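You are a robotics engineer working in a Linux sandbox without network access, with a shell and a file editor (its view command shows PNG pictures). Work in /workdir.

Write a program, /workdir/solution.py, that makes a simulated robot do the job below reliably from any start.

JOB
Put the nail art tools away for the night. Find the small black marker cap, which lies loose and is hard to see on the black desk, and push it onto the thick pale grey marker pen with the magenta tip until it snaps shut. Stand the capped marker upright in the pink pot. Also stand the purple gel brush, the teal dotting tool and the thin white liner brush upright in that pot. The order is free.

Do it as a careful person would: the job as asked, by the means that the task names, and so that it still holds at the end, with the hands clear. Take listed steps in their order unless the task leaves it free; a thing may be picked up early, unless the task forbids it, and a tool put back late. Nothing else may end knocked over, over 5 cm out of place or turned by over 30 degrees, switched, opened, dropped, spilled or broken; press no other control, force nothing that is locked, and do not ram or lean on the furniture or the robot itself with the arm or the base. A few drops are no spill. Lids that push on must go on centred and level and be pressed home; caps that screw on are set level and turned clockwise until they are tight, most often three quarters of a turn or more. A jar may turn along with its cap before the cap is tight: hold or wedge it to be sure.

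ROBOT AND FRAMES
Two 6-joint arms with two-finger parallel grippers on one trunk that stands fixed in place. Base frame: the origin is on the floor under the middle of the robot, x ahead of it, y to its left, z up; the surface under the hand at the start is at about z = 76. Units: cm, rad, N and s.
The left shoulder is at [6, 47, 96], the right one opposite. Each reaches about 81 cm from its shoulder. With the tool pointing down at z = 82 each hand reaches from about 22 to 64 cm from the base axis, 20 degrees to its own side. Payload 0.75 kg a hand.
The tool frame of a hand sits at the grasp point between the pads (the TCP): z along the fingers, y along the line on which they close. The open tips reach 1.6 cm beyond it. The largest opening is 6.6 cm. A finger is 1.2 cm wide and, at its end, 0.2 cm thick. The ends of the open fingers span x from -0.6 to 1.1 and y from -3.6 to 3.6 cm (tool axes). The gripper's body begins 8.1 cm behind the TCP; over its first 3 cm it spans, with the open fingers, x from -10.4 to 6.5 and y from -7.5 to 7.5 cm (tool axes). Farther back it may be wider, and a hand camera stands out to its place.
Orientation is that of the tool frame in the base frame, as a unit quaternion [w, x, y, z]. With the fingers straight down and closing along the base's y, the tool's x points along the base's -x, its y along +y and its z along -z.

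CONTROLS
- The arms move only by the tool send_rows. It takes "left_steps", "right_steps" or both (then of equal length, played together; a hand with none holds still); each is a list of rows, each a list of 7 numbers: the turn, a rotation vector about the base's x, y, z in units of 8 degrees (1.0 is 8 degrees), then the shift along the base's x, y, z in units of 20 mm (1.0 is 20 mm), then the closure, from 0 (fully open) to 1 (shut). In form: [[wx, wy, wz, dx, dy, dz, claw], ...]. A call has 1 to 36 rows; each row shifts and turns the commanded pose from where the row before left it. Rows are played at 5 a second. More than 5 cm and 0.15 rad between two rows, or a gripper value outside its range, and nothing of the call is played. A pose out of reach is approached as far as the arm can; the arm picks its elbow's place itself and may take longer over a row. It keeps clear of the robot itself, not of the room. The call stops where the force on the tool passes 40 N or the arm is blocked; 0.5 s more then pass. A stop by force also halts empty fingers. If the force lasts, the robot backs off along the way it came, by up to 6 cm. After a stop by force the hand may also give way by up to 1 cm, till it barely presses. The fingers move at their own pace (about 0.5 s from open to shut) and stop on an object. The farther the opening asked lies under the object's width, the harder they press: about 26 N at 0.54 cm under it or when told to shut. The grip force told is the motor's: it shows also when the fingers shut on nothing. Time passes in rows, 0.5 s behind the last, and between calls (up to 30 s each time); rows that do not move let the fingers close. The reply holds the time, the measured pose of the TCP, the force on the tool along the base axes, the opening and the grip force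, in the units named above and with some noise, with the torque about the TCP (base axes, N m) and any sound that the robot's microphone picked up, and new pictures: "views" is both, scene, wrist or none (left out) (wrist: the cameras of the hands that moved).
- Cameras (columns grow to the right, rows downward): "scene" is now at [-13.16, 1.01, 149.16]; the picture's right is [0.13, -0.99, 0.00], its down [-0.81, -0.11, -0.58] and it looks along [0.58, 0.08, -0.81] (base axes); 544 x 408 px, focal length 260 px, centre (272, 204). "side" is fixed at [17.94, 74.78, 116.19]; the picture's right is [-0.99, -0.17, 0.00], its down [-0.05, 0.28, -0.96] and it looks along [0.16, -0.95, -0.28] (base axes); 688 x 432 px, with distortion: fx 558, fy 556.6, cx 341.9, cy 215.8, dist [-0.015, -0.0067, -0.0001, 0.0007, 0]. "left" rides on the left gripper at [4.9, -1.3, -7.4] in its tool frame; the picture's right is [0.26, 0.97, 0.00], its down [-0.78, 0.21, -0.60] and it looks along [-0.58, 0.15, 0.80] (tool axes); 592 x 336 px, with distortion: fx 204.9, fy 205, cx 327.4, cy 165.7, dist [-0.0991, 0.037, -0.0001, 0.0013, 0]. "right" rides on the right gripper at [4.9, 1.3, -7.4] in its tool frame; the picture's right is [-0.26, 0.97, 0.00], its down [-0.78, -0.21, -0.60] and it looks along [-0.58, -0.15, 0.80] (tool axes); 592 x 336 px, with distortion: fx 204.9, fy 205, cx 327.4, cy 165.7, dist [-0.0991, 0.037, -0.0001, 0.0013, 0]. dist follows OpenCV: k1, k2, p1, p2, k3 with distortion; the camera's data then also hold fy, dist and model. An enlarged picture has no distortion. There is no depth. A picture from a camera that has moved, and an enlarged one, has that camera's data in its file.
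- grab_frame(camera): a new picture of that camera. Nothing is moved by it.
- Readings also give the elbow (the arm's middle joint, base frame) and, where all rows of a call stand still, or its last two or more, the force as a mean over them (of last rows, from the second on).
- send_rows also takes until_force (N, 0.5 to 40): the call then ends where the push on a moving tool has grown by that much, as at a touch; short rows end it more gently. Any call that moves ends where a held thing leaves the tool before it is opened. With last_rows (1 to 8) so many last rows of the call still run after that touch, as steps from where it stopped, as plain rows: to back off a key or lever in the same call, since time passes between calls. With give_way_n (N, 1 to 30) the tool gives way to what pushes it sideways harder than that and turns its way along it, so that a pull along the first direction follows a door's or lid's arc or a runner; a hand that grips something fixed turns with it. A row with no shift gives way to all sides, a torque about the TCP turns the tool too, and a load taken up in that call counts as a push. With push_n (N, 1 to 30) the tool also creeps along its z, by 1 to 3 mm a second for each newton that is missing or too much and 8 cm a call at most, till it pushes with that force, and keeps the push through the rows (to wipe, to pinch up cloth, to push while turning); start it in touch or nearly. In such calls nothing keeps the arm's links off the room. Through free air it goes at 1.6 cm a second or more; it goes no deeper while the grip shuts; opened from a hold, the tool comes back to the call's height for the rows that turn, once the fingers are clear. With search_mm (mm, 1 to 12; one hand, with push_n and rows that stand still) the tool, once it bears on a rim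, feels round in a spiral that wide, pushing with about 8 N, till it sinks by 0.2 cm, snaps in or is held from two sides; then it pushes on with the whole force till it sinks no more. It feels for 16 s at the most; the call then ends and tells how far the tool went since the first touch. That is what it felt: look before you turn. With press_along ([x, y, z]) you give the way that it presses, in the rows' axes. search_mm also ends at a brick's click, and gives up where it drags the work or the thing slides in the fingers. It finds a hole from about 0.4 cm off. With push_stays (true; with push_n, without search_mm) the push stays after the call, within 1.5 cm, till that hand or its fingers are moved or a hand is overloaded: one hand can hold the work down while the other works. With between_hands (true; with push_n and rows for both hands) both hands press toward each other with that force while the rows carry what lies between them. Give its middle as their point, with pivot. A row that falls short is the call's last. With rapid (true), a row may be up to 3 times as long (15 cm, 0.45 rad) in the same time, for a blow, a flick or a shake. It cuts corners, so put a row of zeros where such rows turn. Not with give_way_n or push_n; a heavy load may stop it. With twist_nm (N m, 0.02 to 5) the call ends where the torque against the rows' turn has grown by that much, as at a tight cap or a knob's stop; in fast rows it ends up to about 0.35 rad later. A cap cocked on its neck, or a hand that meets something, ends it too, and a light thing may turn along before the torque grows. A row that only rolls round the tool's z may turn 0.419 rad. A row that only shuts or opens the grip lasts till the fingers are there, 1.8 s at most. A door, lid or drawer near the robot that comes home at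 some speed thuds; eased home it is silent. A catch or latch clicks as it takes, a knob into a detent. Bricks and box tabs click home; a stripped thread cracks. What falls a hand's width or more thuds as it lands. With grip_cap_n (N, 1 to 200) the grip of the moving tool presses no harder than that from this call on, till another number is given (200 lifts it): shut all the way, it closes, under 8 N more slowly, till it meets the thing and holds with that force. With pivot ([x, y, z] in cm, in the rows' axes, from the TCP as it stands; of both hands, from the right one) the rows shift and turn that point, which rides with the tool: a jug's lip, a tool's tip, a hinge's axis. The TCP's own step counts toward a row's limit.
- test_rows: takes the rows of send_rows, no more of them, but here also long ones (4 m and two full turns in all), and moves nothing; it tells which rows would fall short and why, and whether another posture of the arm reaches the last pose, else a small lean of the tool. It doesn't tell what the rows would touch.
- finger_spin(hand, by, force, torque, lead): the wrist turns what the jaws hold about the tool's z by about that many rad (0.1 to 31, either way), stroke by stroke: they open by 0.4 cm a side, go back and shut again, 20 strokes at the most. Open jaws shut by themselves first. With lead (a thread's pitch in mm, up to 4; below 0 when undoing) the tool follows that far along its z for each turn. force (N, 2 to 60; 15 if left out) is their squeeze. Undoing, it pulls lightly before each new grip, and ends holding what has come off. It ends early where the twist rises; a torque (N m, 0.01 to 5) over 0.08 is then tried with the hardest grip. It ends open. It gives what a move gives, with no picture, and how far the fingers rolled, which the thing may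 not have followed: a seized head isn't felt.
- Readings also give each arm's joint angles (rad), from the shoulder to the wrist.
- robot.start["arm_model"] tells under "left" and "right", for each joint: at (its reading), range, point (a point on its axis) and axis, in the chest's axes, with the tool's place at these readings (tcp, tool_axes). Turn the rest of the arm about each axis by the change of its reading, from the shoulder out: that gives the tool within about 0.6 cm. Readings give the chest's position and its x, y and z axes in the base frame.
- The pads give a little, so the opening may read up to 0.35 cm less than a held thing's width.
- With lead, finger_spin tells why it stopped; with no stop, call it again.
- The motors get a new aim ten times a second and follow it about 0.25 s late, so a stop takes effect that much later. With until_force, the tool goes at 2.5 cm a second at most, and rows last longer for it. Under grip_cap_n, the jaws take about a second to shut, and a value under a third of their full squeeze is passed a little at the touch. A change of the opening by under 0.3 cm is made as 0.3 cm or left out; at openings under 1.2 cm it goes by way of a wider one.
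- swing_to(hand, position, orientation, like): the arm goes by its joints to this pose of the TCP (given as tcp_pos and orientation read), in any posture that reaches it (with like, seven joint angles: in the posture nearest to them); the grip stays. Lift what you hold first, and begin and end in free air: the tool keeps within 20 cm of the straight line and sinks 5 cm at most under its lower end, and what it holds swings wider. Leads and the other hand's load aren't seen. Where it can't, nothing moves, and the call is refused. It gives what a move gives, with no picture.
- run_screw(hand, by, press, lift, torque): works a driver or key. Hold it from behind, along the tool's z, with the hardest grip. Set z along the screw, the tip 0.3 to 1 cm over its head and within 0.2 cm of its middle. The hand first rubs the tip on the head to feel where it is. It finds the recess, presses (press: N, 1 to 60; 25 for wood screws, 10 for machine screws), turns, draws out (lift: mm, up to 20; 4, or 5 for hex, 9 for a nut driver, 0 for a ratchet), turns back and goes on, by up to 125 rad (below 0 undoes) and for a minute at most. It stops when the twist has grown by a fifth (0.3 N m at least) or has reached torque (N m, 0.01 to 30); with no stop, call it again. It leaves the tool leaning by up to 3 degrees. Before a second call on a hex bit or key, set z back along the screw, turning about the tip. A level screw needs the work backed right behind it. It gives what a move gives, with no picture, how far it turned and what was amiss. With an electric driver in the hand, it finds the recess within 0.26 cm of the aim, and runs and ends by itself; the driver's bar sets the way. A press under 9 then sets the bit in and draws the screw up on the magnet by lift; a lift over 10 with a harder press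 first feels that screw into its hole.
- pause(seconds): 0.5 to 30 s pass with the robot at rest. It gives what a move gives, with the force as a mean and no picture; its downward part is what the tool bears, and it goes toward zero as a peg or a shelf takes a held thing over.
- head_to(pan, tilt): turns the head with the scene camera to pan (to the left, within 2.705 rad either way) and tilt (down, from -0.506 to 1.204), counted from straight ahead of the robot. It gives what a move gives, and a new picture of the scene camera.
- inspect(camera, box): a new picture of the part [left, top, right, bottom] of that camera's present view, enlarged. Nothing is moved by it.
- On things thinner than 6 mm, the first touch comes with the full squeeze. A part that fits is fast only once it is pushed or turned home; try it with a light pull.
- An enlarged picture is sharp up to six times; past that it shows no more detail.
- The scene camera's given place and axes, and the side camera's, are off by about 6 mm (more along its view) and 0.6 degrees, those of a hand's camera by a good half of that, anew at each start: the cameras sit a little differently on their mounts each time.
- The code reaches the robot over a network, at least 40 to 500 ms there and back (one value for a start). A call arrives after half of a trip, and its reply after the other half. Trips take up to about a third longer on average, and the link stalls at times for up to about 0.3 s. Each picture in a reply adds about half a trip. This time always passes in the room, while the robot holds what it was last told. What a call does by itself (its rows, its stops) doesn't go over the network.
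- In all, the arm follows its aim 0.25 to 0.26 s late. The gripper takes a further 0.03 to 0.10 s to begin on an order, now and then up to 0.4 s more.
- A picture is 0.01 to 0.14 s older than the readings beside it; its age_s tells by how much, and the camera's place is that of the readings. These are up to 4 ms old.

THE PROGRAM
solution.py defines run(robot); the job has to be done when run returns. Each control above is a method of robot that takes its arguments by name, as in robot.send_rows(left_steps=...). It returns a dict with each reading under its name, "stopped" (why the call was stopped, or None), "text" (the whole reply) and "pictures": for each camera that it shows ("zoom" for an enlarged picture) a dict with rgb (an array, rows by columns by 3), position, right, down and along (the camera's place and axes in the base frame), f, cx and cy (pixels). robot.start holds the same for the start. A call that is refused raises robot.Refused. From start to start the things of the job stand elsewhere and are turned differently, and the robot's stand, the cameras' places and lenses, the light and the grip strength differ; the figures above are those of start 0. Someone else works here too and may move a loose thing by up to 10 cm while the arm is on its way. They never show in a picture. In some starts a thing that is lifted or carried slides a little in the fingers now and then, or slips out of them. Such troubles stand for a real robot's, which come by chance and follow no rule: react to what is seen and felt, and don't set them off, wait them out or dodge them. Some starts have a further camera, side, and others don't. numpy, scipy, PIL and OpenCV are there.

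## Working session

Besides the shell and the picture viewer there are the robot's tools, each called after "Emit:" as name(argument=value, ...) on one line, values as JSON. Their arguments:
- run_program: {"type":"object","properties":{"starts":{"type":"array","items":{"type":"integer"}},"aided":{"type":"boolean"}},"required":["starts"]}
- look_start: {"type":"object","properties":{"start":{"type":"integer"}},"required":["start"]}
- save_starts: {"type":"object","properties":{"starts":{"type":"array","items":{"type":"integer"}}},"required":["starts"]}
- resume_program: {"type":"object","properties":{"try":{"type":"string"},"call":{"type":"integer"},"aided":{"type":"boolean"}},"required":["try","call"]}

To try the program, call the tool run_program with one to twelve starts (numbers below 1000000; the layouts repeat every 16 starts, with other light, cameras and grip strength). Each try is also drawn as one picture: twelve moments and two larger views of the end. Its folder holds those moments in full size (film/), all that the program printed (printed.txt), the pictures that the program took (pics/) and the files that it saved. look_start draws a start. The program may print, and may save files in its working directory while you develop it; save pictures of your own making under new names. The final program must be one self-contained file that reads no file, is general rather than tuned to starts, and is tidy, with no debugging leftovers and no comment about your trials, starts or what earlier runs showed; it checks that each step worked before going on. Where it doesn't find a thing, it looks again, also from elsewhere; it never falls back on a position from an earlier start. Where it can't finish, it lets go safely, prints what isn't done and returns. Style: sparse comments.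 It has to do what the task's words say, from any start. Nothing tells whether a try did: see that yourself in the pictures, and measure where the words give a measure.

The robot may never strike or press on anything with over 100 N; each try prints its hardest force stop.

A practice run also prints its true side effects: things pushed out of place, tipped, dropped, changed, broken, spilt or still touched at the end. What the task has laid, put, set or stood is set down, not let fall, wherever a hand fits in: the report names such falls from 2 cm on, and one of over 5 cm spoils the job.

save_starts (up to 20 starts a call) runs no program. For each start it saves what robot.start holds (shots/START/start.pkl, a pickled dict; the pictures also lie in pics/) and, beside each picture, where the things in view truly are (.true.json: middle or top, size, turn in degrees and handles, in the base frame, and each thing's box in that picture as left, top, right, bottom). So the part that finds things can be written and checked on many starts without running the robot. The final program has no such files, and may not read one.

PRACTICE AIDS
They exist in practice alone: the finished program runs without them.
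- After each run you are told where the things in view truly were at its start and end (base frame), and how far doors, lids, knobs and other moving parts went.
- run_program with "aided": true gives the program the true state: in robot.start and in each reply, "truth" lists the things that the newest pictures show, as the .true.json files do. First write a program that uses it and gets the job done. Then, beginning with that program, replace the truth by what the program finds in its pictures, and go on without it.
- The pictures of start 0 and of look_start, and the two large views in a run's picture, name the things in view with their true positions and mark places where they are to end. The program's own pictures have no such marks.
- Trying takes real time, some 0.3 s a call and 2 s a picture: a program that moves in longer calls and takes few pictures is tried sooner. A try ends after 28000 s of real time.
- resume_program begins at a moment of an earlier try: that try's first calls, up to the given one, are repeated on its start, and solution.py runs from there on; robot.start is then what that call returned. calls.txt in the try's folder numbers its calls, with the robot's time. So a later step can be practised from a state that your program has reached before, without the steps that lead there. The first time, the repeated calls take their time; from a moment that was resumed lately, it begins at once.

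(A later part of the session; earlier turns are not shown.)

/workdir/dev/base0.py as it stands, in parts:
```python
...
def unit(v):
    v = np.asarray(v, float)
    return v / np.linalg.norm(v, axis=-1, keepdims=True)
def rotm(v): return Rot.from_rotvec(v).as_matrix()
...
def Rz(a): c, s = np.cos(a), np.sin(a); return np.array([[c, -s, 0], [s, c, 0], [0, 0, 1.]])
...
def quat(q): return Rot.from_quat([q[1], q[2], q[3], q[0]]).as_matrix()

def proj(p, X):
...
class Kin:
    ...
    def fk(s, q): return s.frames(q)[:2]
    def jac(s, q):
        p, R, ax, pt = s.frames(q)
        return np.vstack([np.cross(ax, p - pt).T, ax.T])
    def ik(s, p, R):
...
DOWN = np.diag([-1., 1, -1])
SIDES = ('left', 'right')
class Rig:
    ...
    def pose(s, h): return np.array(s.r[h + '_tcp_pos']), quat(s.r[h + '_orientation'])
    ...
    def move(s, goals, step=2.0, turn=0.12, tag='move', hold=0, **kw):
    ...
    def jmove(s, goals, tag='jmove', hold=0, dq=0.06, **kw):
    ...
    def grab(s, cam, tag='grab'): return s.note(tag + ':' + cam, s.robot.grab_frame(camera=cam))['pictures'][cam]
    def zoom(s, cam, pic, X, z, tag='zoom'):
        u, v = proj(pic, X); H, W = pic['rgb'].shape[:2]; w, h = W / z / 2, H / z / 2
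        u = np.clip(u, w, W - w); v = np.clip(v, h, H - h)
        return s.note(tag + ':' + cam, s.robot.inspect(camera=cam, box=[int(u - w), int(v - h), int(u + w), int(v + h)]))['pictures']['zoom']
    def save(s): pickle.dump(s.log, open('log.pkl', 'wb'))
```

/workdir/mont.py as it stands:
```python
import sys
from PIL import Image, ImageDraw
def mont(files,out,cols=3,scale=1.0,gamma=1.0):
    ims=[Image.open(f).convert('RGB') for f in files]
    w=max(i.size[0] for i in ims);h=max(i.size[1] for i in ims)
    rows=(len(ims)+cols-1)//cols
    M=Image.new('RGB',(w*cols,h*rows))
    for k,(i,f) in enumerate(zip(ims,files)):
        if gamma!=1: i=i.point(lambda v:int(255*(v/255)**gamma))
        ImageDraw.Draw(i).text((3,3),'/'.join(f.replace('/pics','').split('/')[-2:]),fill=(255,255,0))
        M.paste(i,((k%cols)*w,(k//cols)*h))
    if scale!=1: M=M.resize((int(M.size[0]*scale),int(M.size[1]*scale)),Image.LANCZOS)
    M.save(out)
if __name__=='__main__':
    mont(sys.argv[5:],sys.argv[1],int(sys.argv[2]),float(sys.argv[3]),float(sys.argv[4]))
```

View /workdir/v/a.png

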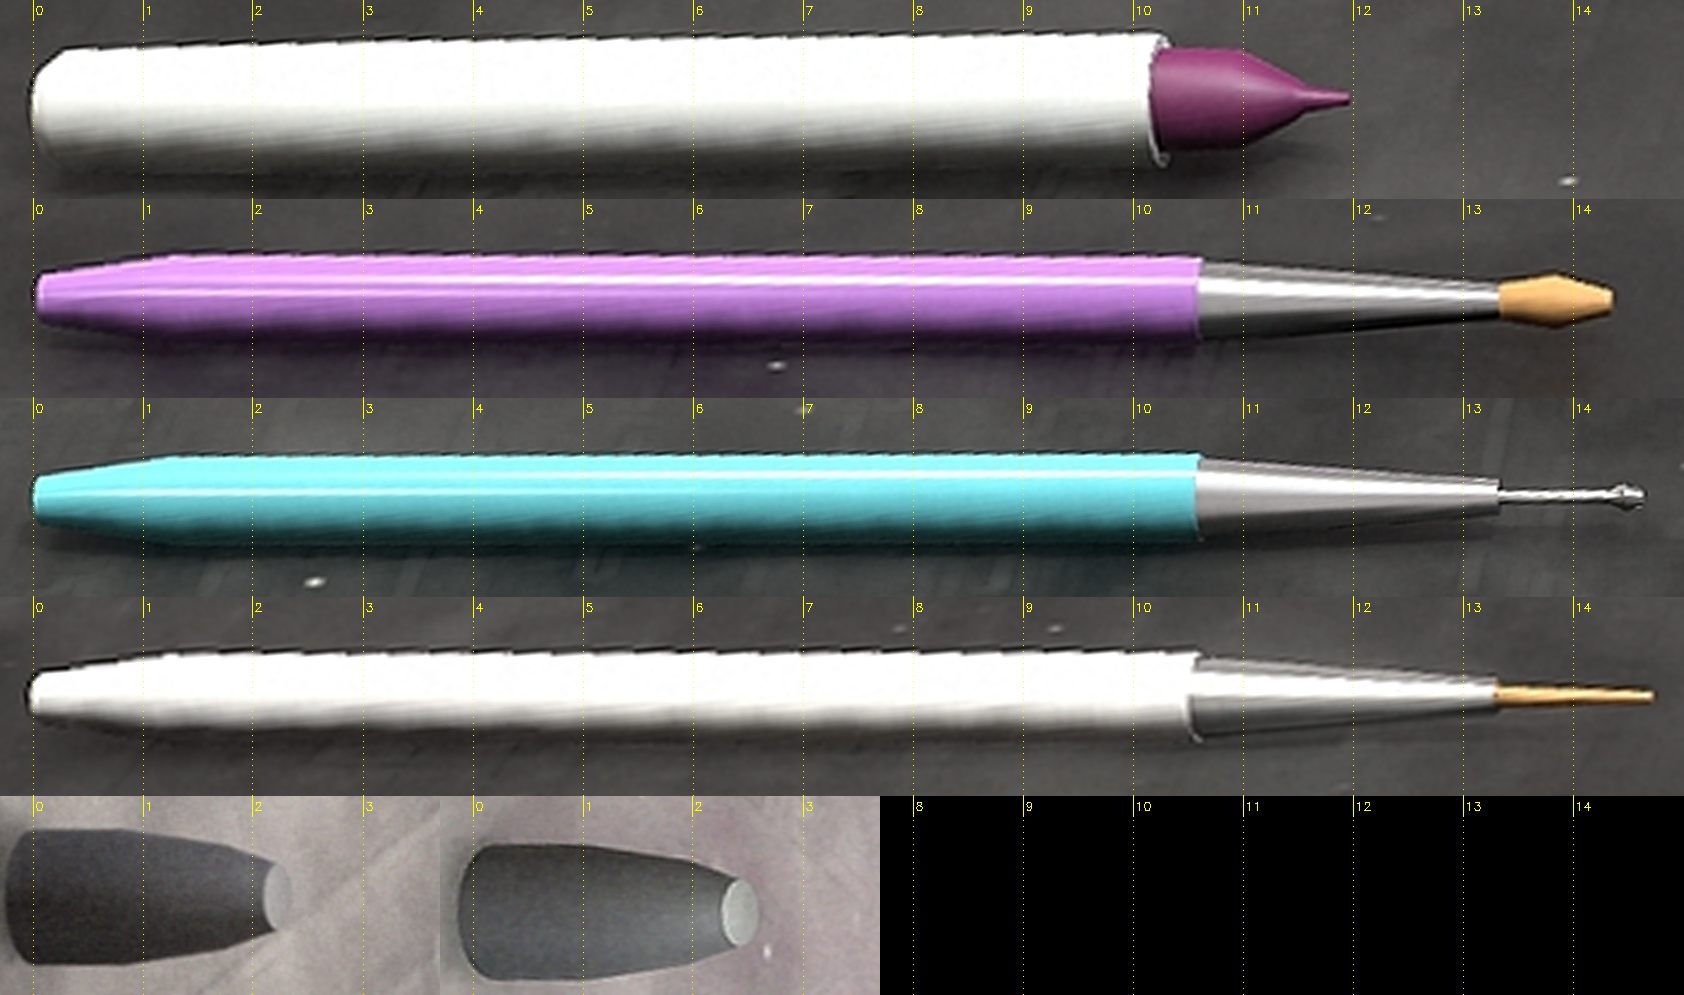

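```bash
cd /workdir && cat > dev/pnp.py <<'E'
import sys; sys.path.insert(0,'/workdir/dev')
from base0 import *
from scipy.optimize import least_squares
from scipy import ndimage as ni
np.set_printoptions(precision=2,suppress=True,linewidth=220)
def adj(p,x,about=None):
    R=rotm(x[3:]);q=dict(p); c=p['position'] if about is None else about
    q['position']=c+R@(p['position']-c)+x[:3]
    for k in('right','down','along'): q[k]=R@p[k]
    return q
def rods(y0):
    return {'marker pen':(np.array([45.0,y0,76.6]),10.1,.6),'gel brush':(np.array([38.0,y0+8,76.4]),10.5,.4),'dotting tool':(np.array([37.95,y0-14,76.4]),10.5,.4),'liner brush':(np.array([53.0,y0+12,76.4]),10.5,.4)}
D=np.array([-1.,0,0])
def maps(rgb):
    f=rgb.astype(np.float32);r,g,b=f[...,0],f[...,1],f[...,2]
    w=np.clip((f.min(2)-2*(f.max(2)-f.min(2))*0.5-70)/90,0,1)
    return {'marker pen':w,'liner brush':w,'gel brush':np.clip((np.minimum(r+10,b)-g-5)/40,0,1),'dotting tool':np.clip((np.minimum(g,b)-r-5)/50,0,1)}
def samp(m,uv,cval=0): return ni.map_coordinates(m,[uv[...,1]-.5,uv[...,0]-.5],order=1,cval=cval)
def solve(p,y0,tcp,dbg=None):
    M=maps(p['rgb']);Rd=rods(y0)
    Ms={n:cv2.GaussianBlur(m,(0,0),2)-cv2.GaussianBlur(m,(0,0),9) for n,m in M.items()}
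    X={n:a+np.linspace(.2,L-.2,12)[:,None]*D for n,(a,L,r) in Rd.items()}
    rng=np.random.default_rng(0)
    def score(x):
        q=adj(p,x,tcp); return sum(samp(Ms[n],proj(q,X[n])).sum() for n in Rd)
    mu=np.zeros(6);C=np.diag([.5,.5,.5,.06,.06,.06])**2
    for it in range(8):
        xs=rng.multivariate_normal(mu,C,400 if it==0 else 120);sc=np.array([score(x) for x in xs]);b=xs[np.argsort(-sc)[:14]]
        mu=b.mean(0);C=np.cov(b.T)*1.3+np.diag([.03]*3+[.002]*3)**2
    x=b[0]
    for it in range(3):
        q=adj(p,x,tcp);obs=[]
        for n,(a,L,r) in Rd.items():
            ok=0
            for s in np.linspace(1.3,L-.4,8):
                P=a+s*D;nn=unit(np.cross(D,P-q['position']));t=np.linspace(-r-.45,r+.45,41)
                uv=proj(q,P+t[:,None]*nn);v=np.clip(samp(M[n],uv)-.25,0,.5)*2
                wd=v.sum()*(t[1]-t[0])
                if not 1.2*r<wd<2.7*r or v[0]>.1 or v[-1]>.1: continue
                u0=(v[:,None]*uv).sum(0)/v.sum();e=unit(proj(q,P+D*.1)-proj(q,P))
                obs.append((P,u0,np.array([-e[1],e[0]]),1.)); ok+=1
            for s,sg in((0,1),(L,-1)):
                if n=='liner brush' and s>0 or ok<3: continue
                P=a+s*D;t=np.linspace(-.6,.6,41);up=unit(q['position']-P);up=unit(up-D*(up@D))
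                if s>0: P=P+up*r*(.9 if n!='marker pen' else .8)
                uv=proj(q,P+t[:,None]*D*sg);v=samp(M[n],uv,np.nan)
                if np.isnan(v).any() or v[:6].mean()>.25 or v[-6:].mean()<.55: continue
                k=np.argmax(v>v[-6:].mean()*(.35 if s==0 else .5));e=unit(uv[-1]-uv[0]);obs.append((P,uv[k],e,1.))
        if len(obs)<12: return None
        P,U,N,W=map(np.array,zip(*obs))
        def res(x): return np.r_[((proj(adj(p,x,tcp),P)-U)*N).sum(1)*W/.4,x[:3]/3,x[3:]/.3]
        sol=least_squares(res,x,loss='cauchy',f_scale=1.5,x_scale=[1,1,1,.03,.03,.03]);x=sol.x
    cov=np.linalg.inv(sol.jac.T@sol.jac)
    return x,np.sqrt(np.diag(cov)),len(obs),np.median(abs(sol.fun[:-6]))*.4,(P,U,N)
if __name__=='__main__':
  for s in (0,6,5):
    L=pickle.load(open(f'/workdir/runs/003_start{s}/log.pkl','rb'));y0=L[0]['r']['truth'][0]['centre'][1];out=[]
    for e in L:
        if e['tag'].startswith('pose:'):
            h=e['tag'][5:];p=e['r']['pictures'][h];tcp=np.array(e['last'][h+'_tcp_pos']);R=quat(e['last'][h+'_orientation']);q=Kin(h).ik(tcp,R)
            o=solve(p,y0,tcp)
            if o is None or o[1][3:].max()>.012: continue
            x,sd,n,rm,ob=o;out.append((h,q,{k:v for k,v in p.items() if k!='rgb'},ob,x,Kin(h).ik(*e['cmd'][h])))
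            print(s,h[0],'dp',x[:3],'dr',np.degrees(x[3:]).round(1),'tool',np.degrees(R.T@x[3:]).round(1),'dq',np.degrees(np.linalg.solve(Kin(h).jac(q),x)).round(1),n,round(rm,2),np.degrees(sd[3:].max()).round(1))
    pickle.dump(out,open(f'/tmp/pnp{s}.pkl','wb'))
E
time python3 dev/pnp.py
```

```text
0 l dp [ 0.06  0.31 -0.23] dr [ 0.4 -1.4 -0.6] tool [-0.5 -1.1  1. ] dq [ 0.3 -0.5  1.  -1.4 -1.  -0.1] 39 0.05 0.5
0 l dp [ 0.36  0.26 -0.13] dr [ 0.7 -1.2 -0.2] tool [-1.  -1.   0.2] dq [ 0.  -0.1  0.1 -1.4 -0.2 -0. ] 30 0.07 0.7
0 l dp [ 0.14  0.06 -0.04] dr [ 0.9 -1.3 -0.4] tool [-0.5 -1.5  0.5] dq [ 0.5  0.1 -0.3 -1.7  0.1  0.5] 38 0.07 0.4
0 l dp [ 0.19  0.17 -0.1 ] dr [ 0.8 -1.3 -0.3] tool [-0.8 -1.2  0.4] dq [ 0.3 -0.1  0.1 -1.5 -0.2  0.2] 37 0.05 0.5
0 l dp [ 0.01  0.23 -0.11] dr [ 0.8 -1.4 -0.5] tool [-0.4 -1.3  0.9] dq [ 0.5 -0.4  0.4 -1.7 -0.4  0.4] 39 0.08 0.6
0 l dp [-0.09 -0.08  0.09] dr [ 0.7 -1.6 -0.3] tool [ 0.  -1.7  0.4] dq [ 0.9 -0.  -0.2 -1.8  0.1  0.8] 36 0.08 0.5
0 l dp [ 0.04 -0.19  0.17] dr [ 0.8 -1.3 -0.4] tool [-0.4 -1.5  0.5] dq [ 0.7  0.5 -1.  -1.6  0.7  0.5] 37 0.08 0.5
0 l dp [ 0.06 -0.16  0.25] dr [ 0.9 -0.8 -0.5] tool [-0.3 -1.   0.9] dq [ 0.6  0.4 -1.1 -1.3  1.1  0.4] 33 0.07 0.6
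0 r dp [-0.01  0.14  0.14] dr [-1.1 -2.3 -0.4] tool [ 0.4 -2.5 -0.4] dq [ 1.   0.6 -1.2 -2.9  0.9  1.3] 37 0.07 0.5
0 r dp [ 0.22 -0.13  0.19] dr [-0.9 -2.  -0.3] tool [ 0.  -2.2  0. ] dq [ 0.6 -0.1 -0.  -2.3  0.1  0.9] 32 0.09 0.4
0 r dp [ 0.18 -0.11  0.22] dr [-1.  -2.  -0.2] tool [-0.3 -2.2  0. ] dq [ 0.6 -0.  -0.3 -2.3  0.4  0.9] 30 0.12 0.5
0 r dp [ 0.35 -0.13  0.04] dr [-1.  -1.8 -0.2] tool [ 1.4 -1.5 -0.2] dq [ 0.4  0.1 -0.5 -2.2  0.4  0.8] 39 0.12 0.4
0 r dp [ 0.22 -0.12  0.17] dr [-0.7 -1.9 -0.5] tool [ 0.4 -2.   0. ] dq [ 0.5 -0.1 -0.  -2.2  0.1  0.9] 30 0.12 0.6
0 r dp [ 0.25 -0.19  0.02] dr [-1.3 -1.6 -0.2] tool [ 0.3 -2.1  0.1] dq [ 0.4  0.2 -0.6 -2.1  0.6  0.8] 33 0.07 0.5
0 r dp [0.45 0.09 0.05] dr [-1.8 -1.3 -0. ] tool [ 1.6 -1.4 -0.3] dq [ 0.4  1.2 -2.4 -2.2  2.   1. ] 27 0.12 0.6
0 r dp [ 0.36 -0.08  0.19] dr [-0.8 -1.9 -0.7] tool [ 0.5 -2.1  0.3] dq [ 0.4  0.4 -1.1 -2.2  0.7  0.8] 35 0.13 0.6
0 r dp [0.49 0.06 0.14] dr [-1.4 -1.6 -0.3] tool [ 1.  -1.9  0.1] dq [ 0.3  1.  -2.2 -2.1  1.7  1. ] 28 0.13 0.5
0 r dp [ 0.07  0.17 -0.26] dr [-2.  -2.4 -1.4] tool [ 2.1 -2.2  1.4] dq [  1.1   5.3 -10.6  -2.8   5.1   3.1] 38 0.07 0.4
0 r dp [0.27 0.15 0.29] dr [-1.  -2.  -0.1] tool [ 0.8 -2.1 -0.2] dq [ 0.6  0.7 -1.7 -2.3  1.3  0.8] 27 0.1 0.6
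6 l dp [-0.02 -0.05  0.32] dr [-1.5  0.9  1.2] tool [ 1.6  0.4 -1.4] dq [-0.5 -0.6  0.6  1.8 -0.8 -0.1] 39 0.13 0.6
6 l dp [-0.24 -0.02  0.34] dr [-1.6  0.6  1.2] tool [ 1.6  0.9 -1.1] dq [-0.2 -1.3  1.7  1.4 -1.7  0.5] 39 0.07 0.5
6 l dp [-0.11  0.07  0.23] dr [-1.8  0.6  1.2] tool [ 1.9  0.4 -1. ] dq [-0.5 -1.4  2.   1.4 -1.9  0.2] 38 0.08 0.6
6 l dp [-0.1   0.    0.23] dr [-1.8  0.6  1.2] tool [ 1.7  0.9 -1.3] dq [-0.5 -1.   1.3  1.7 -1.6 -0. ] 33 0.08 0.6
6 l dp [-0.36 -0.15  0.48] dr [-1.6  0.9  1. ] tool [ 1.   1.5 -1.1] dq [-0.1 -0.9  0.6  1.4 -0.8  0.9] 27 0.07 0.6
6 l dp [-0.11 -0.22  0.48] dr [-1.5  1.1  1.1] tool [ 1.1  1.4 -1.3] dq [-0.4 -0.4 -0.3  1.6 -0.2  0.7] 35 0.08 0.6
6 r dp [ 0.29  0.43 -0.44] dr [-3.3 -2.6  1.6] tool [ 2.1 -2.8 -2.8] dq [ 1.2  2.5 -3.3 -3.7  2.8 -0.3] 39 0.06 0.5
6 r dp [ 0.33  0.38 -0.32] dr [-3.4 -2.3  1.7] tool [ 2.1 -3.2 -2.2] dq [ 1.3  2.3 -3.  -3.6  2.6 -0.1] 34 0.06 0.6
6 r dp [ 0.34  0.26 -0.34] dr [-3.1 -2.4  1.7] tool [ 1.2 -3.6 -2.1] dq [ 1.2  2.  -2.5 -3.6  2.2 -0.1] 36 0.07 0.4
6 r dp [ 0.1   0.21 -0.54] dr [-3.3 -2.2  2.1] tool [ 3.8 -0.7 -2.4] dq [ 1.3  2.1 -2.9 -3.7  2.8  0.3] 39 0.09 0.4
6 r dp [ 0.17  0.37 -0.36] dr [-3.3 -2.5  1.6] tool [ 2.5 -2.7 -2.5] dq [ 1.4  2.2 -3.  -3.7  2.6 -0.1] 38 0.06 0.5
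6 r dp [ 0.28  0.33 -0.49] dr [-3.5 -1.7  2.2] tool [ 3.4 -1.5 -2.6] dq [ 1.2  2.4 -3.3 -3.5  3.   0.1] 30 0.09 0.5
6 r dp [ 0.26  0.35 -0.45] dr [-3.2 -2.4  1.4] tool [ 2.7 -2.6 -2. ] dq [ 1.2  2.6 -3.7 -3.5  3.  -0.1] 39 0.1 0.5
6 r dp [ 0.03  0.33 -0.72] dr [-3.6 -2.1  1.3] tool [ 4.3 -0.7 -0.6] dq [ 1.5  3.5 -5.7 -3.6  3.9  1. ] 37 0.09 0.5
6 r dp [ 0.33  0.31 -0.28] dr [-3.2 -2.   1.9] tool [ 2.9 -2.  -2.4] dq [ 1.   2.4 -3.3 -3.2  3.  -0.5] 35 0.09 0.4
5 l dp [0.09 1.   0.13] dr [-0.8  5.5  4.1] tool [ 1.1  3.8 -5.6] dq [-3.1 -0.3  0.3  5.   2.7 -0.2] 39 0.09 0.5
5 l dp [0.13 0.73 0.72] dr [0.4 5.7 3.4] tool [-1.4  4.7 -4.5] dq [-2.5  0.6 -1.8  4.2  4.6  1.3] 38 0.1 0.5
5 l dp [0.18 0.84 0.65] dr [0.2 5.6 3.5] tool [ 0.3  4.9 -4.4] dq [-2.7  0.5 -1.4  4.3  4.2  1. ] 35 0.08 0.6
5 l dp [0.09 0.81 0.45] dr [-0.3  6.   3.7] tool [-1.   4.4 -5.4] dq [-3.1  0.1 -0.8  4.9  4.   0.2] 39 0.09 0.6
5 l dp [-0.19  0.91  0.39] dr [0.8 4.8 3.7] tool [-2.8  3.7 -3.9] dq [-2.   0.1 -1.   3.8  3.8  1.4] 30 0.05 0.5
5 l dp [-0.11  1.1   0.24] dr [0.6 4.8 4.1] tool [-2.2  4.1 -4.2] dq [-2.1 -0.3 -0.4  4.   3.3  1.3] 36 0.06 0.5
5 l dp [ 0.18  1.11 -0.02] dr [-0.2  5.7  4.5] tool [-2.8  3.3 -5.8] dq [-3.  -0.2 -0.3  5.3  3.  -0. ] 29 0.06 0.6
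5 r dp [ 0.98 -0.8  -0.65] dr [-0.7  3.7 -1.4] tool [2.  2.7 2.1] dq [-2.3  1.  -1.1  3.4  2.1 -1. ] 29 0.06 0.6
5 r dp [ 0.78 -0.9  -0.51] dr [-0.6  3.5 -1.6] tool [2.  2.8 1.8] dq [-2.3  0.7 -0.5  3.   1.8 -0.9] 31 0.07 0.4
5 r dp [ 0.61 -0.83 -0.46] dr [-0.8  3.2 -1.7] tool [2.5 2.  1.8] dq [-2.   0.7 -0.5  2.6  1.9 -0.4] 30 0.09 0.4
5 r dp [ 0.66 -0.55 -0.35] dr [-1.2  3.5 -1.2] tool [0.2 3.2 2.1] dq [-1.9  1.4 -1.7  2.7  2.9 -0.4] 36 0.09 0.4
5 r dp [ 0.79 -0.74 -0.59] dr [-0.9  3.4 -1.4] tool [1.7 2.8 1.9] dq [-2.   1.2 -1.3  2.9  2.4 -0.6] 30 0.06 0.6
5 r dp [ 0.57 -0.75 -0.4 ] dr [-0.6  3.5 -1.1] tool [2.  2.6 1.7] dq [-1.9  0.9 -0.8  2.8  2.2 -0.6] 30 0.07 0.5
5 r dp [ 0.73 -0.49 -0.46] dr [-1.   3.9 -1.6] tool [1.4 3.3 2.5] dq [-2.1  1.8 -2.2  3.1  3.3 -0.6] 28 0.07 0.5
5 r dp [ 1.1  -0.39 -0.57] dr [-1.8  4.1 -1.4] tool [2.5 3.4 2. ] dq [-2.2  4.2 -6.9  3.1  6.  -0.4] 27 0.11 0.6
5 r dp [ 0.84 -0.64 -0.34] dr [-1.2  3.9 -1.7] tool [1.9 3.3 2.2] dq [-2.3  1.5 -1.9  3.1  3.2 -0.8] 28 0.11 0.5
5 r dp [ 0.53 -0.78 -0.44] dr [-1.5  3.2 -0. ] tool [0.7 3.3 0.9] dq [ -1.5   6.6 -11.8   2.8   8.    1.8] 37 0.1 0.4
5 r dp [ 0.86 -0.79 -0.52] dr [-1.2  3.4 -2.2] tool [1.8 3.2 2.1] dq [-2.2  1.3 -1.6  2.9  2.6 -0.7] 28 0.14 0.4
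real	0m23.612s
user	0m22.692s
sys	0m0.419s
```

```bash
cd /workdir && cat > dev/fitm.py <<'E'
import sys; sys.path.insert(0,'/workdir/dev')
from pnp import *
def campose(k,q,p,dq,sh,brot,trot,cam):
    p0,R0=k.fk(q);p1,R1=k.fk(q+dq)
    B=rotm(brot);p1=k.S+B@(p1-k.S)+sh;R1=rotm(trot)@B@R1
    o=dict(p);o['position']=p1+R1@(R0.T@(p['position']-p0)+cam[:3]);M=R1@rotm(cam[3:])@R0.T
    for a in('right','down','along'):o[a]=M@p[a]
    return o
if __name__=='__main__':
 for s in sys.argv[1:]:
  D_=pickle.load(open(f'/tmp/pnp{s}.pkl','rb'))
  for h in SIDES:
    E=[e for e in D_ if e[0]==h];k=Kin(h)
    for name,sd in dict(joint=[.06]*6+[1e-4]*3+[1e-5]*6,jshift=[.06]*6+[2]*3+[1e-5]*6,jbase=[.06]*6+[2]*3+[.03,.03,1e-5]+[1e-5]*3,const=[1e-5]*6+[2]*3+[1e-5]*3+[.1]*3).items():
        sd=np.r_[sd,[.3]*3,[.006]*3]
        def res(z):
            x=z*sd
            return np.concatenate([((proj(campose(k,q,p,x[:6],x[6:9],x[9:12],x[12:15],x[15:]),ob[0])-ob[1])*ob[2]).sum(1)/.4 for _,q,p,ob,_,_ in E]+[z])
        sol=least_squares(res,np.zeros(21),loss='soft_l1');x=sol.x*sd
        print(s,h[0],name.ljust(6),round(sol.cost),'med',np.median(abs(sol.fun[:-21])*.4).round(2),'dq',np.degrees(x[:6]).round(1),'sh',x[6:9].round(1),'br',np.degrees(x[9:11]).round(1),'cam',x[15:18],np.degrees(x[18:]).round(1))
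E
time python3 dev/fitm.py 0 6 5
```

```text
0 l joint  63 med 0.11 dq [ 0.6  0.1  0.3 -1.6 -0.7  0.4] sh [ 0. -0. -0.] br [-0.  0.] cam [-0.04  0.01 -0.3 ] [-0.2  0.1 -0. ]
0 l jshift 59 med 0.1 dq [ 0.7  0.2  0.4 -1.5 -0.6  0.6] sh [ 0.3 -0.2  0.1] br [-0. -0.] cam [ 0.02  0.19 -0.33] [-0.  0. -0.]
0 l jbase  59 med 0.1 dq [ 0.7  0.4  0.4 -1.5 -0.6  0.6] sh [ 0.3 -0.2  0.1] br [-0.2 -0.1] cam [ 0.03  0.18 -0.35] [-0.  0. -0.]
0 l const  94 med 0.16 dq [ 0.  0. -0. -0. -0.  0.] sh [ 0.  -0.4 -0.8] br [ 0. -0.] cam [-0.23  0.24 -0.9 ] [ 0.6  0.5 -1.7]
0 r joint  88 med 0.15 dq [ 1.   0.2 -0.1 -2.7 -0.3  1.4] sh [-0. -0.  0.] br [-0.  0.] cam [-0.26 -0.11 -0.23] [0.2 0.2 0. ]
0 r jshift 84 med 0.12 dq [ 0.9  0.7 -0.2 -2.7 -0.5  1.3] sh [-0.1 -0.   0.4] br [-0.  0.] cam [-0.21 -0.12 -0.19] [0.2 0.1 0. ]
0 r jbase  80 med 0.13 dq [ 0.8 -0.7 -0.1 -2.7 -0.4  1.2] sh [-0.   0.1  0.4] br [-1.   0.8] cam [-0.11 -0.19 -0.12] [ 0.1 -0.1  0. ]
0 r const  206 med 0.26 dq [-0. -0. -0. -0. -0.  0.] sh [-0.1  0.8 -0.3] br [0. 0.] cam [-0.58 -0.5  -0.53] [-1.1  0.3  3. ]
6 l joint  51 med 0.1 dq [ 0.2  0.  -0.4  0.7 -0.6  1.3] sh [ 0.  0. -0.] br [-0.  0.] cam [-0.2   0.37 -0.32] [ 0.3  0.6 -0. ]
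6 l jshift 50 med 0.1 dq [ 0.4 -0.2 -0.4  0.7 -0.5  1.5] sh [ 0.2  0.2 -0.3] br [-0.  0.] cam [-0.14  0.24 -0.33] [ 0.2  0.6 -0. ]
6 l jbase  49 med 0.11 dq [-0.  -0.6 -0.3  0.5 -0.7  1. ] sh [-0.1  0.  -0. ] br [0.1 0.8] cam [-0.03  0.23 -0.18] [ 0.1  0.3 -0. ]
6 l const  71 med 0.14 dq [ 0. -0. -0.  0. -0.  0.] sh [ 0.2 -0.4  0.1] br [ 0. -0.] cam [ 0.12  0.17 -0.34] [ 0.1  0.  -1.1]
6 r joint  64 med 0.13 dq [ 0.7  0.5 -0.1 -3.3  0.7 -0.6] sh [0. 0. 0.] br [-0. -0.] cam [-0.13  0.61 -0.08] [ 0.5  0.6 -0.1]
6 r jshift 54 med 0.11 dq [ 0.9  0.7 -0.  -3.3  1.1 -0.5] sh [0.3 0.4 0.2] br [-0. -0.] cam [ 0.05  0.34 -0.1 ] [ 0.1  0.3 -0. ]
6 r jbase  52 med 0.1 dq [ 0.9  1.1 -0.1 -3.2  1.1 -0.4] sh [0.2 0.4 0.1] br [ 0.1 -0.6] cam [-0.05  0.36 -0.14] [ 0.1  0.4 -0. ]
6 r const  141 med 0.2 dq [-0.  0. -0. -0. -0.  0.] sh [ 0.2  0.7 -0.2] br [ 0. -0.] cam [-0.11 -0.59  0.15] [-1.7  0.4  0.3]
5 l joint  68 med 0.14 dq [-1.9 -0.7  0.4  3.5  2.3  1.8] sh [ 0. -0.  0.] br [-0.  0.] cam [-0.28  0.11 -0.01] [-0.2  0.7 -0. ]
5 l jshift 48 med 0.09 dq [-0.5 -0.4  0.5  4.   2.7  3. ] sh [1.7 0.3 0.2] br [-0.  0.] cam [ 0.1   0.26 -0.14] [ 0.1  0.2 -0. ]
5 l jbase  47 med 0.09 dq [-0.6  0.7  0.3  3.9  2.6  3. ] sh [1.6 0.4 0.1] br [-1.  -0.3] cam [ 0.13  0.22 -0.19] [-0.   0.1 -0. ]
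5 l const  250 med 0.29 dq [-0.  0.  0.  0.  0. -0.] sh [0.1 1.1 2.3] br [-0.  0.] cam [0.01 0.23 1.92] [-0.8 -0.2  2.1]
5 r joint  109 med 0.23 dq [-1.1  0.1 -0.7  1.4  2.5  0.7] sh [ 0. -0.  0.] br [-0. -0.] cam [-0.51  0.02  0.61] [ 0.1  1.2 -0. ]
5 r jshift 73 med 0.14 dq [-0.6  0.9 -1.1  1.9  2.4  1.1] sh [ 0.7 -0.4  0.5] br [0. 0.] cam [-0.3  -0.04  0.64] [-0.   0.6 -0. ]
5 r jbase  69 med 0.16 dq [-0.5  0.2 -1.   1.8  2.5  1. ] sh [ 0.9 -0.4  0.6] br [-0.3  0.7] cam [-0.19 -0.11  0.7 ] [-0.1  0.4  0. ]
5 r const  257 med 0.36 dq [-0. -0. -0.  0.  0. -0.] sh [ 0.7 -1.1  1. ] br [0. 0.] cam [0.06 0.2  1.52] [ 0.9  0.3 -0.3]
real	0m12.076s
user	0m11.282s
sys	0m0.267s
```

```bash
cd /workdir && cat > dev/exp3.py <<'E'

def frame(z, x):
    z = unit(z); y = unit(np.cross(z, x)); return np.stack([np.cross(y, z), y, z], 1)
def run(robot):
    g = Rig(robot); st = robot.start; sp = st['pictures']['side']
    try:
        h = 'right' if sp['position'][1] < 0 else 'left'; o = 'left' if h == 'right' else 'right'; m = g.kin[h].m
        g.move({o: (np.array([48., 40 * m, 105]), DOWN), h: (np.array([36., -14 * m, 106]), DOWN)})
        P = g.pose(h)[0]; a = np.arctan2(*(P - sp['position'])[1::-1]) - m * np.pi / 2
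        for t in (a, a + m * np.pi / 2):
            g.move({h: (g.cmd[h][0], Rz(t) @ DOWN)}, hold=3)
            g.zoom('side', sp, g.pose(h)[0] + [0, 0, 9], 1.9, 'body'); g.zoom('side', sp, g.pose(h)[0] + [0, 0, 1.5], 6, 'tips')
        for h, o in (('left', 'right'), ('right', 'left')):
            m = g.kin[h].m
            g.move({o: (np.array([30., 40 * m, 98]), DOWN), h: (np.array([36., -14 * m, 106]), DOWN)})
            g.jmove({h: np.array([0.6, 0.0, 1.5, 1.9, 0.9, 1.0])}, hold=3)
            print(h, g.pose(h))
            for c in (0, 0.4, 0.8, 1):
                g.claw[h] = c; g.move({h: g.cmd[h]}, hold=2); print(g.r[h + '_gripper_width'], g.r[h + '_grasp_force'])
                p = g.grab(h, 'wall'); g.zoom(h, p, g.pose(h)[0] + g.pose(h)[1][:, 2] * 1.0, 2.8, 'wallz')
            g.claw[h] = 0
            g.jmove({h: g.kin[h].ik(np.array([36., -14 * m, 106]), DOWN)})
    finally:
        g.save()
E
cat dev/base0.py dev/exp3.py > solution.py
```

```text
(no output)
```

Emit:
run_program(starts=[6,2], aided=true)

```text
start 6: the program ran to its end; ended at 62 s after 37 calls; force stops 0; side effects: none; picture: runs/004_start6/film.png
truly, at the start (base frame, cm): marker pen middle [39.1, -5.0, 76.6], turned -90.0 degrees; brush pot middle [53.9, -1.0, 79.8], turned -20.0 degrees; gel brush middle [30.9, 3.0, 76.4], turned -90.0 degrees; dotting tool middle [30.7, -19.0, 76.4], turned -90.0 degrees; liner brush middle [45.7, 7.0, 76.4], turned -90.0 degrees; marker cap middle [45.0, -18.0, 77.1], turned -90.0 degrees; gel polish box lid middle [61.4, -35.8, 77.9], turned to -0.0 degrees (shut 0.0, open 150.0); gel polish box middle [61.6, -35.7, 76.9], turned -72.0 degrees
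truly, at the end (base frame, cm): marker pen middle [39.1, -5.0, 76.6], turned -90.0 degrees; brush pot middle [53.9, -1.0, 79.8], turned -20.0 degrees; gel brush middle [30.9, 3.0, 76.4], turned -90.0 degrees; dotting tool middle [30.7, -19.0, 76.4], turned -90.0 degrees; liner brush middle [45.7, 7.0, 76.4], turned -90.0 degrees; marker cap middle [45.0, -18.0, 77.1], turned -90.0 degrees; gel polish box lid middle [61.4, -35.8, 77.9], turned to -0.0 degrees (shut 0.0, open 150.0); gel polish box middle [61.6, -35.7, 76.9], turned -72.0 degrees
truly, parts that move: gel polish box lid turns from 0 (shut) to 150 (open) degrees: -0 at the start, -0 to -0 on the way, -0 at the end
left (array([ 38.44,   6.95, 133.03]), array([[-0.40339081, -0.90944255,  0.10094601],
       [ 0.20144777, -0.1958798 , -0.95971345],
       [ 0.89257753, -0.36680424,  0.26222129]]))
6.6 0.1
4.01 0.0
1.3 0.0
0.0 16.4
right (array([ 38.06,  -6.85, 132.75]), array([[-0.40636852,  0.90807673,  0.10129792],
       [-0.20190335, -0.19736613,  0.95931311],
       [ 0.8911227 ,  0.36938226,  0.26354712]]))
6.6 0.1
4.01 0.1
1.3 0.0
0.0 16.5

start 2: the program ran to its end; ended at 71 s after 37 calls; force stops 0; side effects: none; picture: runs/004_start2/film.png
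truly, at the start (base frame, cm): marker pen middle [39.1, 5.0, 76.6], turned -90.0 degrees; brush pot middle [53.2, -6.5, 79.8], turned 163.0 degrees; gel brush middle [30.9, 13.0, 76.4], turned -90.0 degrees; dotting tool middle [30.7, -9.0, 76.4], turned -90.0 degrees; liner brush middle [45.7, 17.0, 76.4], turned -90.0 degrees; marker cap middle [45.0, -8.0, 77.1], turned -90.0 degrees
truly, at the end (base frame, cm): marker pen middle [39.1, 5.0, 76.6], turned -90.0 degrees; brush pot middle [53.2, -6.5, 79.8], turned 163.0 degrees; gel brush middle [30.9, 13.0, 76.4], turned -90.0 degrees; dotting tool middle [30.7, -9.0, 76.4], turned -90.0 degrees; liner brush middle [45.7, 17.0, 76.4], turned -90.0 degrees; marker cap middle [45.0, -8.0, 77.1], turned -90.0 degrees; gel polish box lid middle [61.4, -25.8, 77.9], turned to -0.0 degrees (shut 0.0, open 150.0); gel polish box middle [61.6, -25.7, 76.9], turned -72.0 degrees
truly, parts that move: gel polish box lid turns from 0 (shut) to 150 (open) degrees: -0 at the start, -0 to -0 on the way, -0 at the end
left (array([ 38.1 ,   6.96, 133.  ]), array([[-0.40018118, -0.91036002,  0.10535494],
       [ 0.20106408, -0.19937737, -0.95907346],
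       [ 0.89410752, -0.36262006,  0.26282777]]))
6.59 0.1
4.0 0.2
1.3 0.0
0.0 25.5
right (array([ 38.1 ,  -6.82, 132.97]), array([[-0.40452072,  0.90917534,  0.09880887],
       [-0.20634854, -0.19599649,  0.95864783],
       [ 0.89094516,  0.36740384,  0.26689164]]))
6.59 0.0
4.0 0.1
1.3 0.0
0.0 25.8
```

```bash
cd /workdir/runs && python3 /workdir/mont.py /workdir/v/a.png 3 0.8 0.7 $(ls 004_start6/pics/*zoom.png | sed -n '1p;2p;3p;4p') $(ls 004_start6/pics/*left.png | sed -n '2p;4p') $(ls 004_start6/pics/*zoom.png | sed -n '5p;7p;12p')
```

```text
(no output)
```

View /workdir/v/a.png

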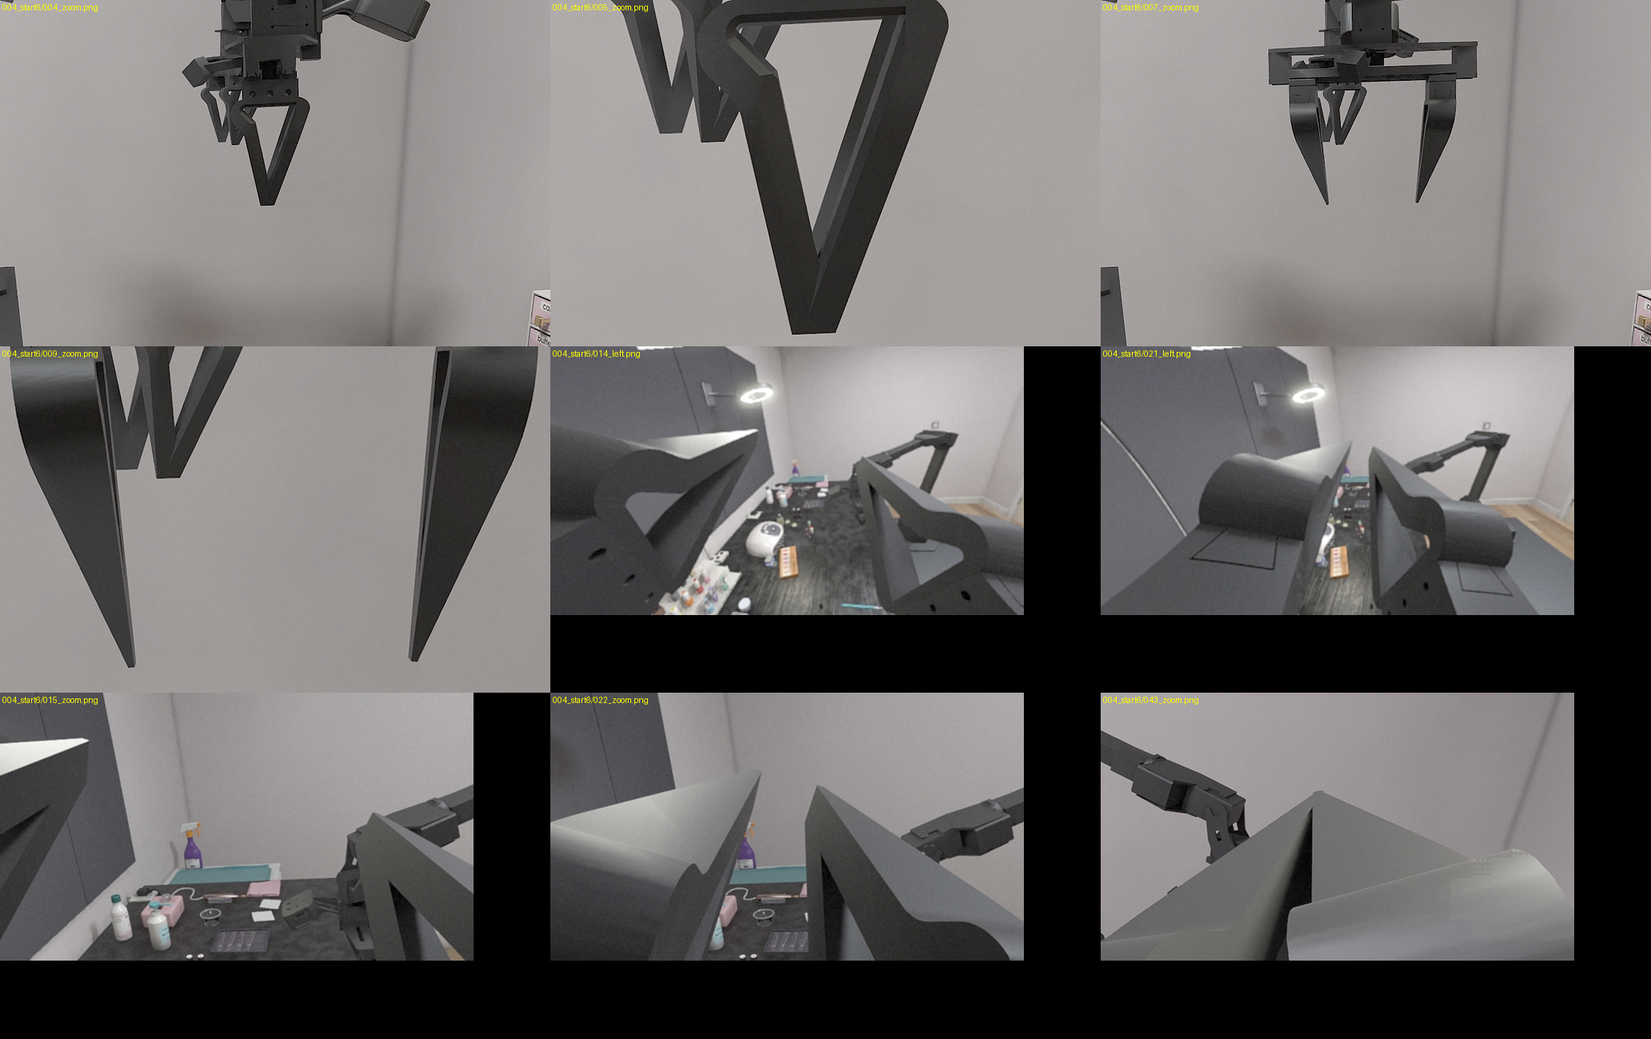

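```bash
cd /workdir && cat > /tmp/t.py <<'E'
import sys; sys.path.insert(0,'/workdir/dev')
from pnp import *
L=pickle.load(open('/workdir/runs/004_start6/log.pkl','rb'))
k=Kin('right');dq=np.radians([0.9,.7,0,-3.3,1.1,-.5]);sh=np.array([.3,.4,.2])
def grid(im,a,b,K,stp):
    for v in range(int(np.ceil(a[0])),int(a[-1])+1,1):
        if v%stp==0: x=int((v-a[0])*K);im[::4,x]=(255,255,0);cv2.putText(im,str(v),(x+2,12),0,.4,(0,0,255))
    for v in range(int(np.ceil(b[0])),int(b[-1])+1,1):
        if v%stp==0: y=int((v-b[0])*K);im[y,::4]=(255,255,0);cv2.putText(im,str(v),(2,y-2),0,.4,(0,0,255))
outs=[]
for i,e in enumerate([e for e in L if e['tag'].endswith(':side')]):
    p=dict(e['r']['pictures']['zoom']);p['position']=p['position']+[.35,0,.2]
    q=k.ik(np.array(e['last']['right_tcp_pos']),quat(e['last']['right_orientation']));P,R=k.fk(q+dq);P=P+sh
    K=32 if i%2==0 else 80
    a=(np.arange(800)-400)/K+(-1.5 if i==0 else 0);b=(np.arange(600)-600)/K+2.4
    A,B=np.meshgrid(a,b)
    sg=np.sign((p['position']-P)@R[:,1])
    X=np.stack([A,A*0+(sg*3.4 if i==1 else 0),B],-1) if i<2 else np.stack([A*0+.5,A,B],-1)
    uv=proj(p,P+X@R.T).astype(np.float32)-.5;im=cv2.remap(p['rgb'],uv[...,0],uv[...,1],cv2.INTER_LINEAR)
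    if i%2:
        for z in (1.7,1.6,1.5,1.4,1.3,1.,0.,-1,-2,-3):
            r=im[int((z-b[0])*K)].mean(1)<85;t=np.flatnonzero(r[1:]!=r[:-1]);print(i,z,a[t]+.5/K)
    print('view dir',R.T@unit(P-p['position']))
    im=(255*(im/255)**.7).astype(np.uint8);grid(im,a,b,K,2 if i%2==0 else 1);outs.append(im)
cv2.imwrite('v/a.png',np.vstack([np.hstack(outs[:2]),np.hstack(outs[2:])])[...,::-1])
def ray(p,u,v): return unit(p['along']+p['right']*(u-p['cx'])/p['f']+p['down']*(v-p['cy'])/p['f'])
def tri(obs):
    A=0;b=0
    for s,c,u,v in obs:
        p=pickle.load(open(f'shots/{s}/start.pkl','rb'))['pictures'][c];d=ray(p,u,v);M=np.eye(3)-np.outer(d,d);A=A+M;b=b+M@p['position']
    return np.linalg.solve(A,b)
print('platform corner right',tri([(0,'side',431,189),(1,'side',917-688,127),(3,'side',207,573-432),(4,'side',946-688,630-432)]))
print('platform corner left',tri([(2,'side',1766-1376,213),(6,'side',233,1039-864),(7,'side',1063-688,1025-864)]))
print('desk corner (y0=5)',tri([(2,'side',1733-1376,272),(7,'side',1036-688,1097-864)]))
E
python3 /tmp/t.py
```

```text
view dir [-0.02  1.    0.08]
1 1.7 [-0.42]
1 1.6 [3.07]
1 1.5 []
1 1.4 []
1 1.3 [-0.07  0.99]
1 1.0 [-0.18  1.06]
1 0.0 [-0.58  1.28]
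1 -1 [-0.98  0.44  0.48  1.49]
1 -2 [-1.38  0.09  0.69  1.71]
1 -3 [-1.77 -0.26  0.91  1.93]
view dir [-0.02  1.    0.08]
view dir [-1.   -0.01  0.08]
3 1.7 []
3 1.6 []
3 1.5 []
3 1.4 [3.46 3.64]
3 1.3 [-3.36 -3.16  3.43  3.69]
3 1.0 [-3.49 -3.13  3.47  3.83]
3 0.0 [-3.96 -3.19  3.57  4.32]
3 -1 [-4.41 -3.26  3.67  4.79]
3 -2 [-4.87 -3.32  3.77]
3 -3 [-3.38  3.87]
view dir [-1.   -0.01  0.08]
platform corner right [ 18.59 -58.54  84.44]
platform corner left [16.76 61.71 83.14]
desk corner (y0=5) [22.42 32.09 77.36]
```

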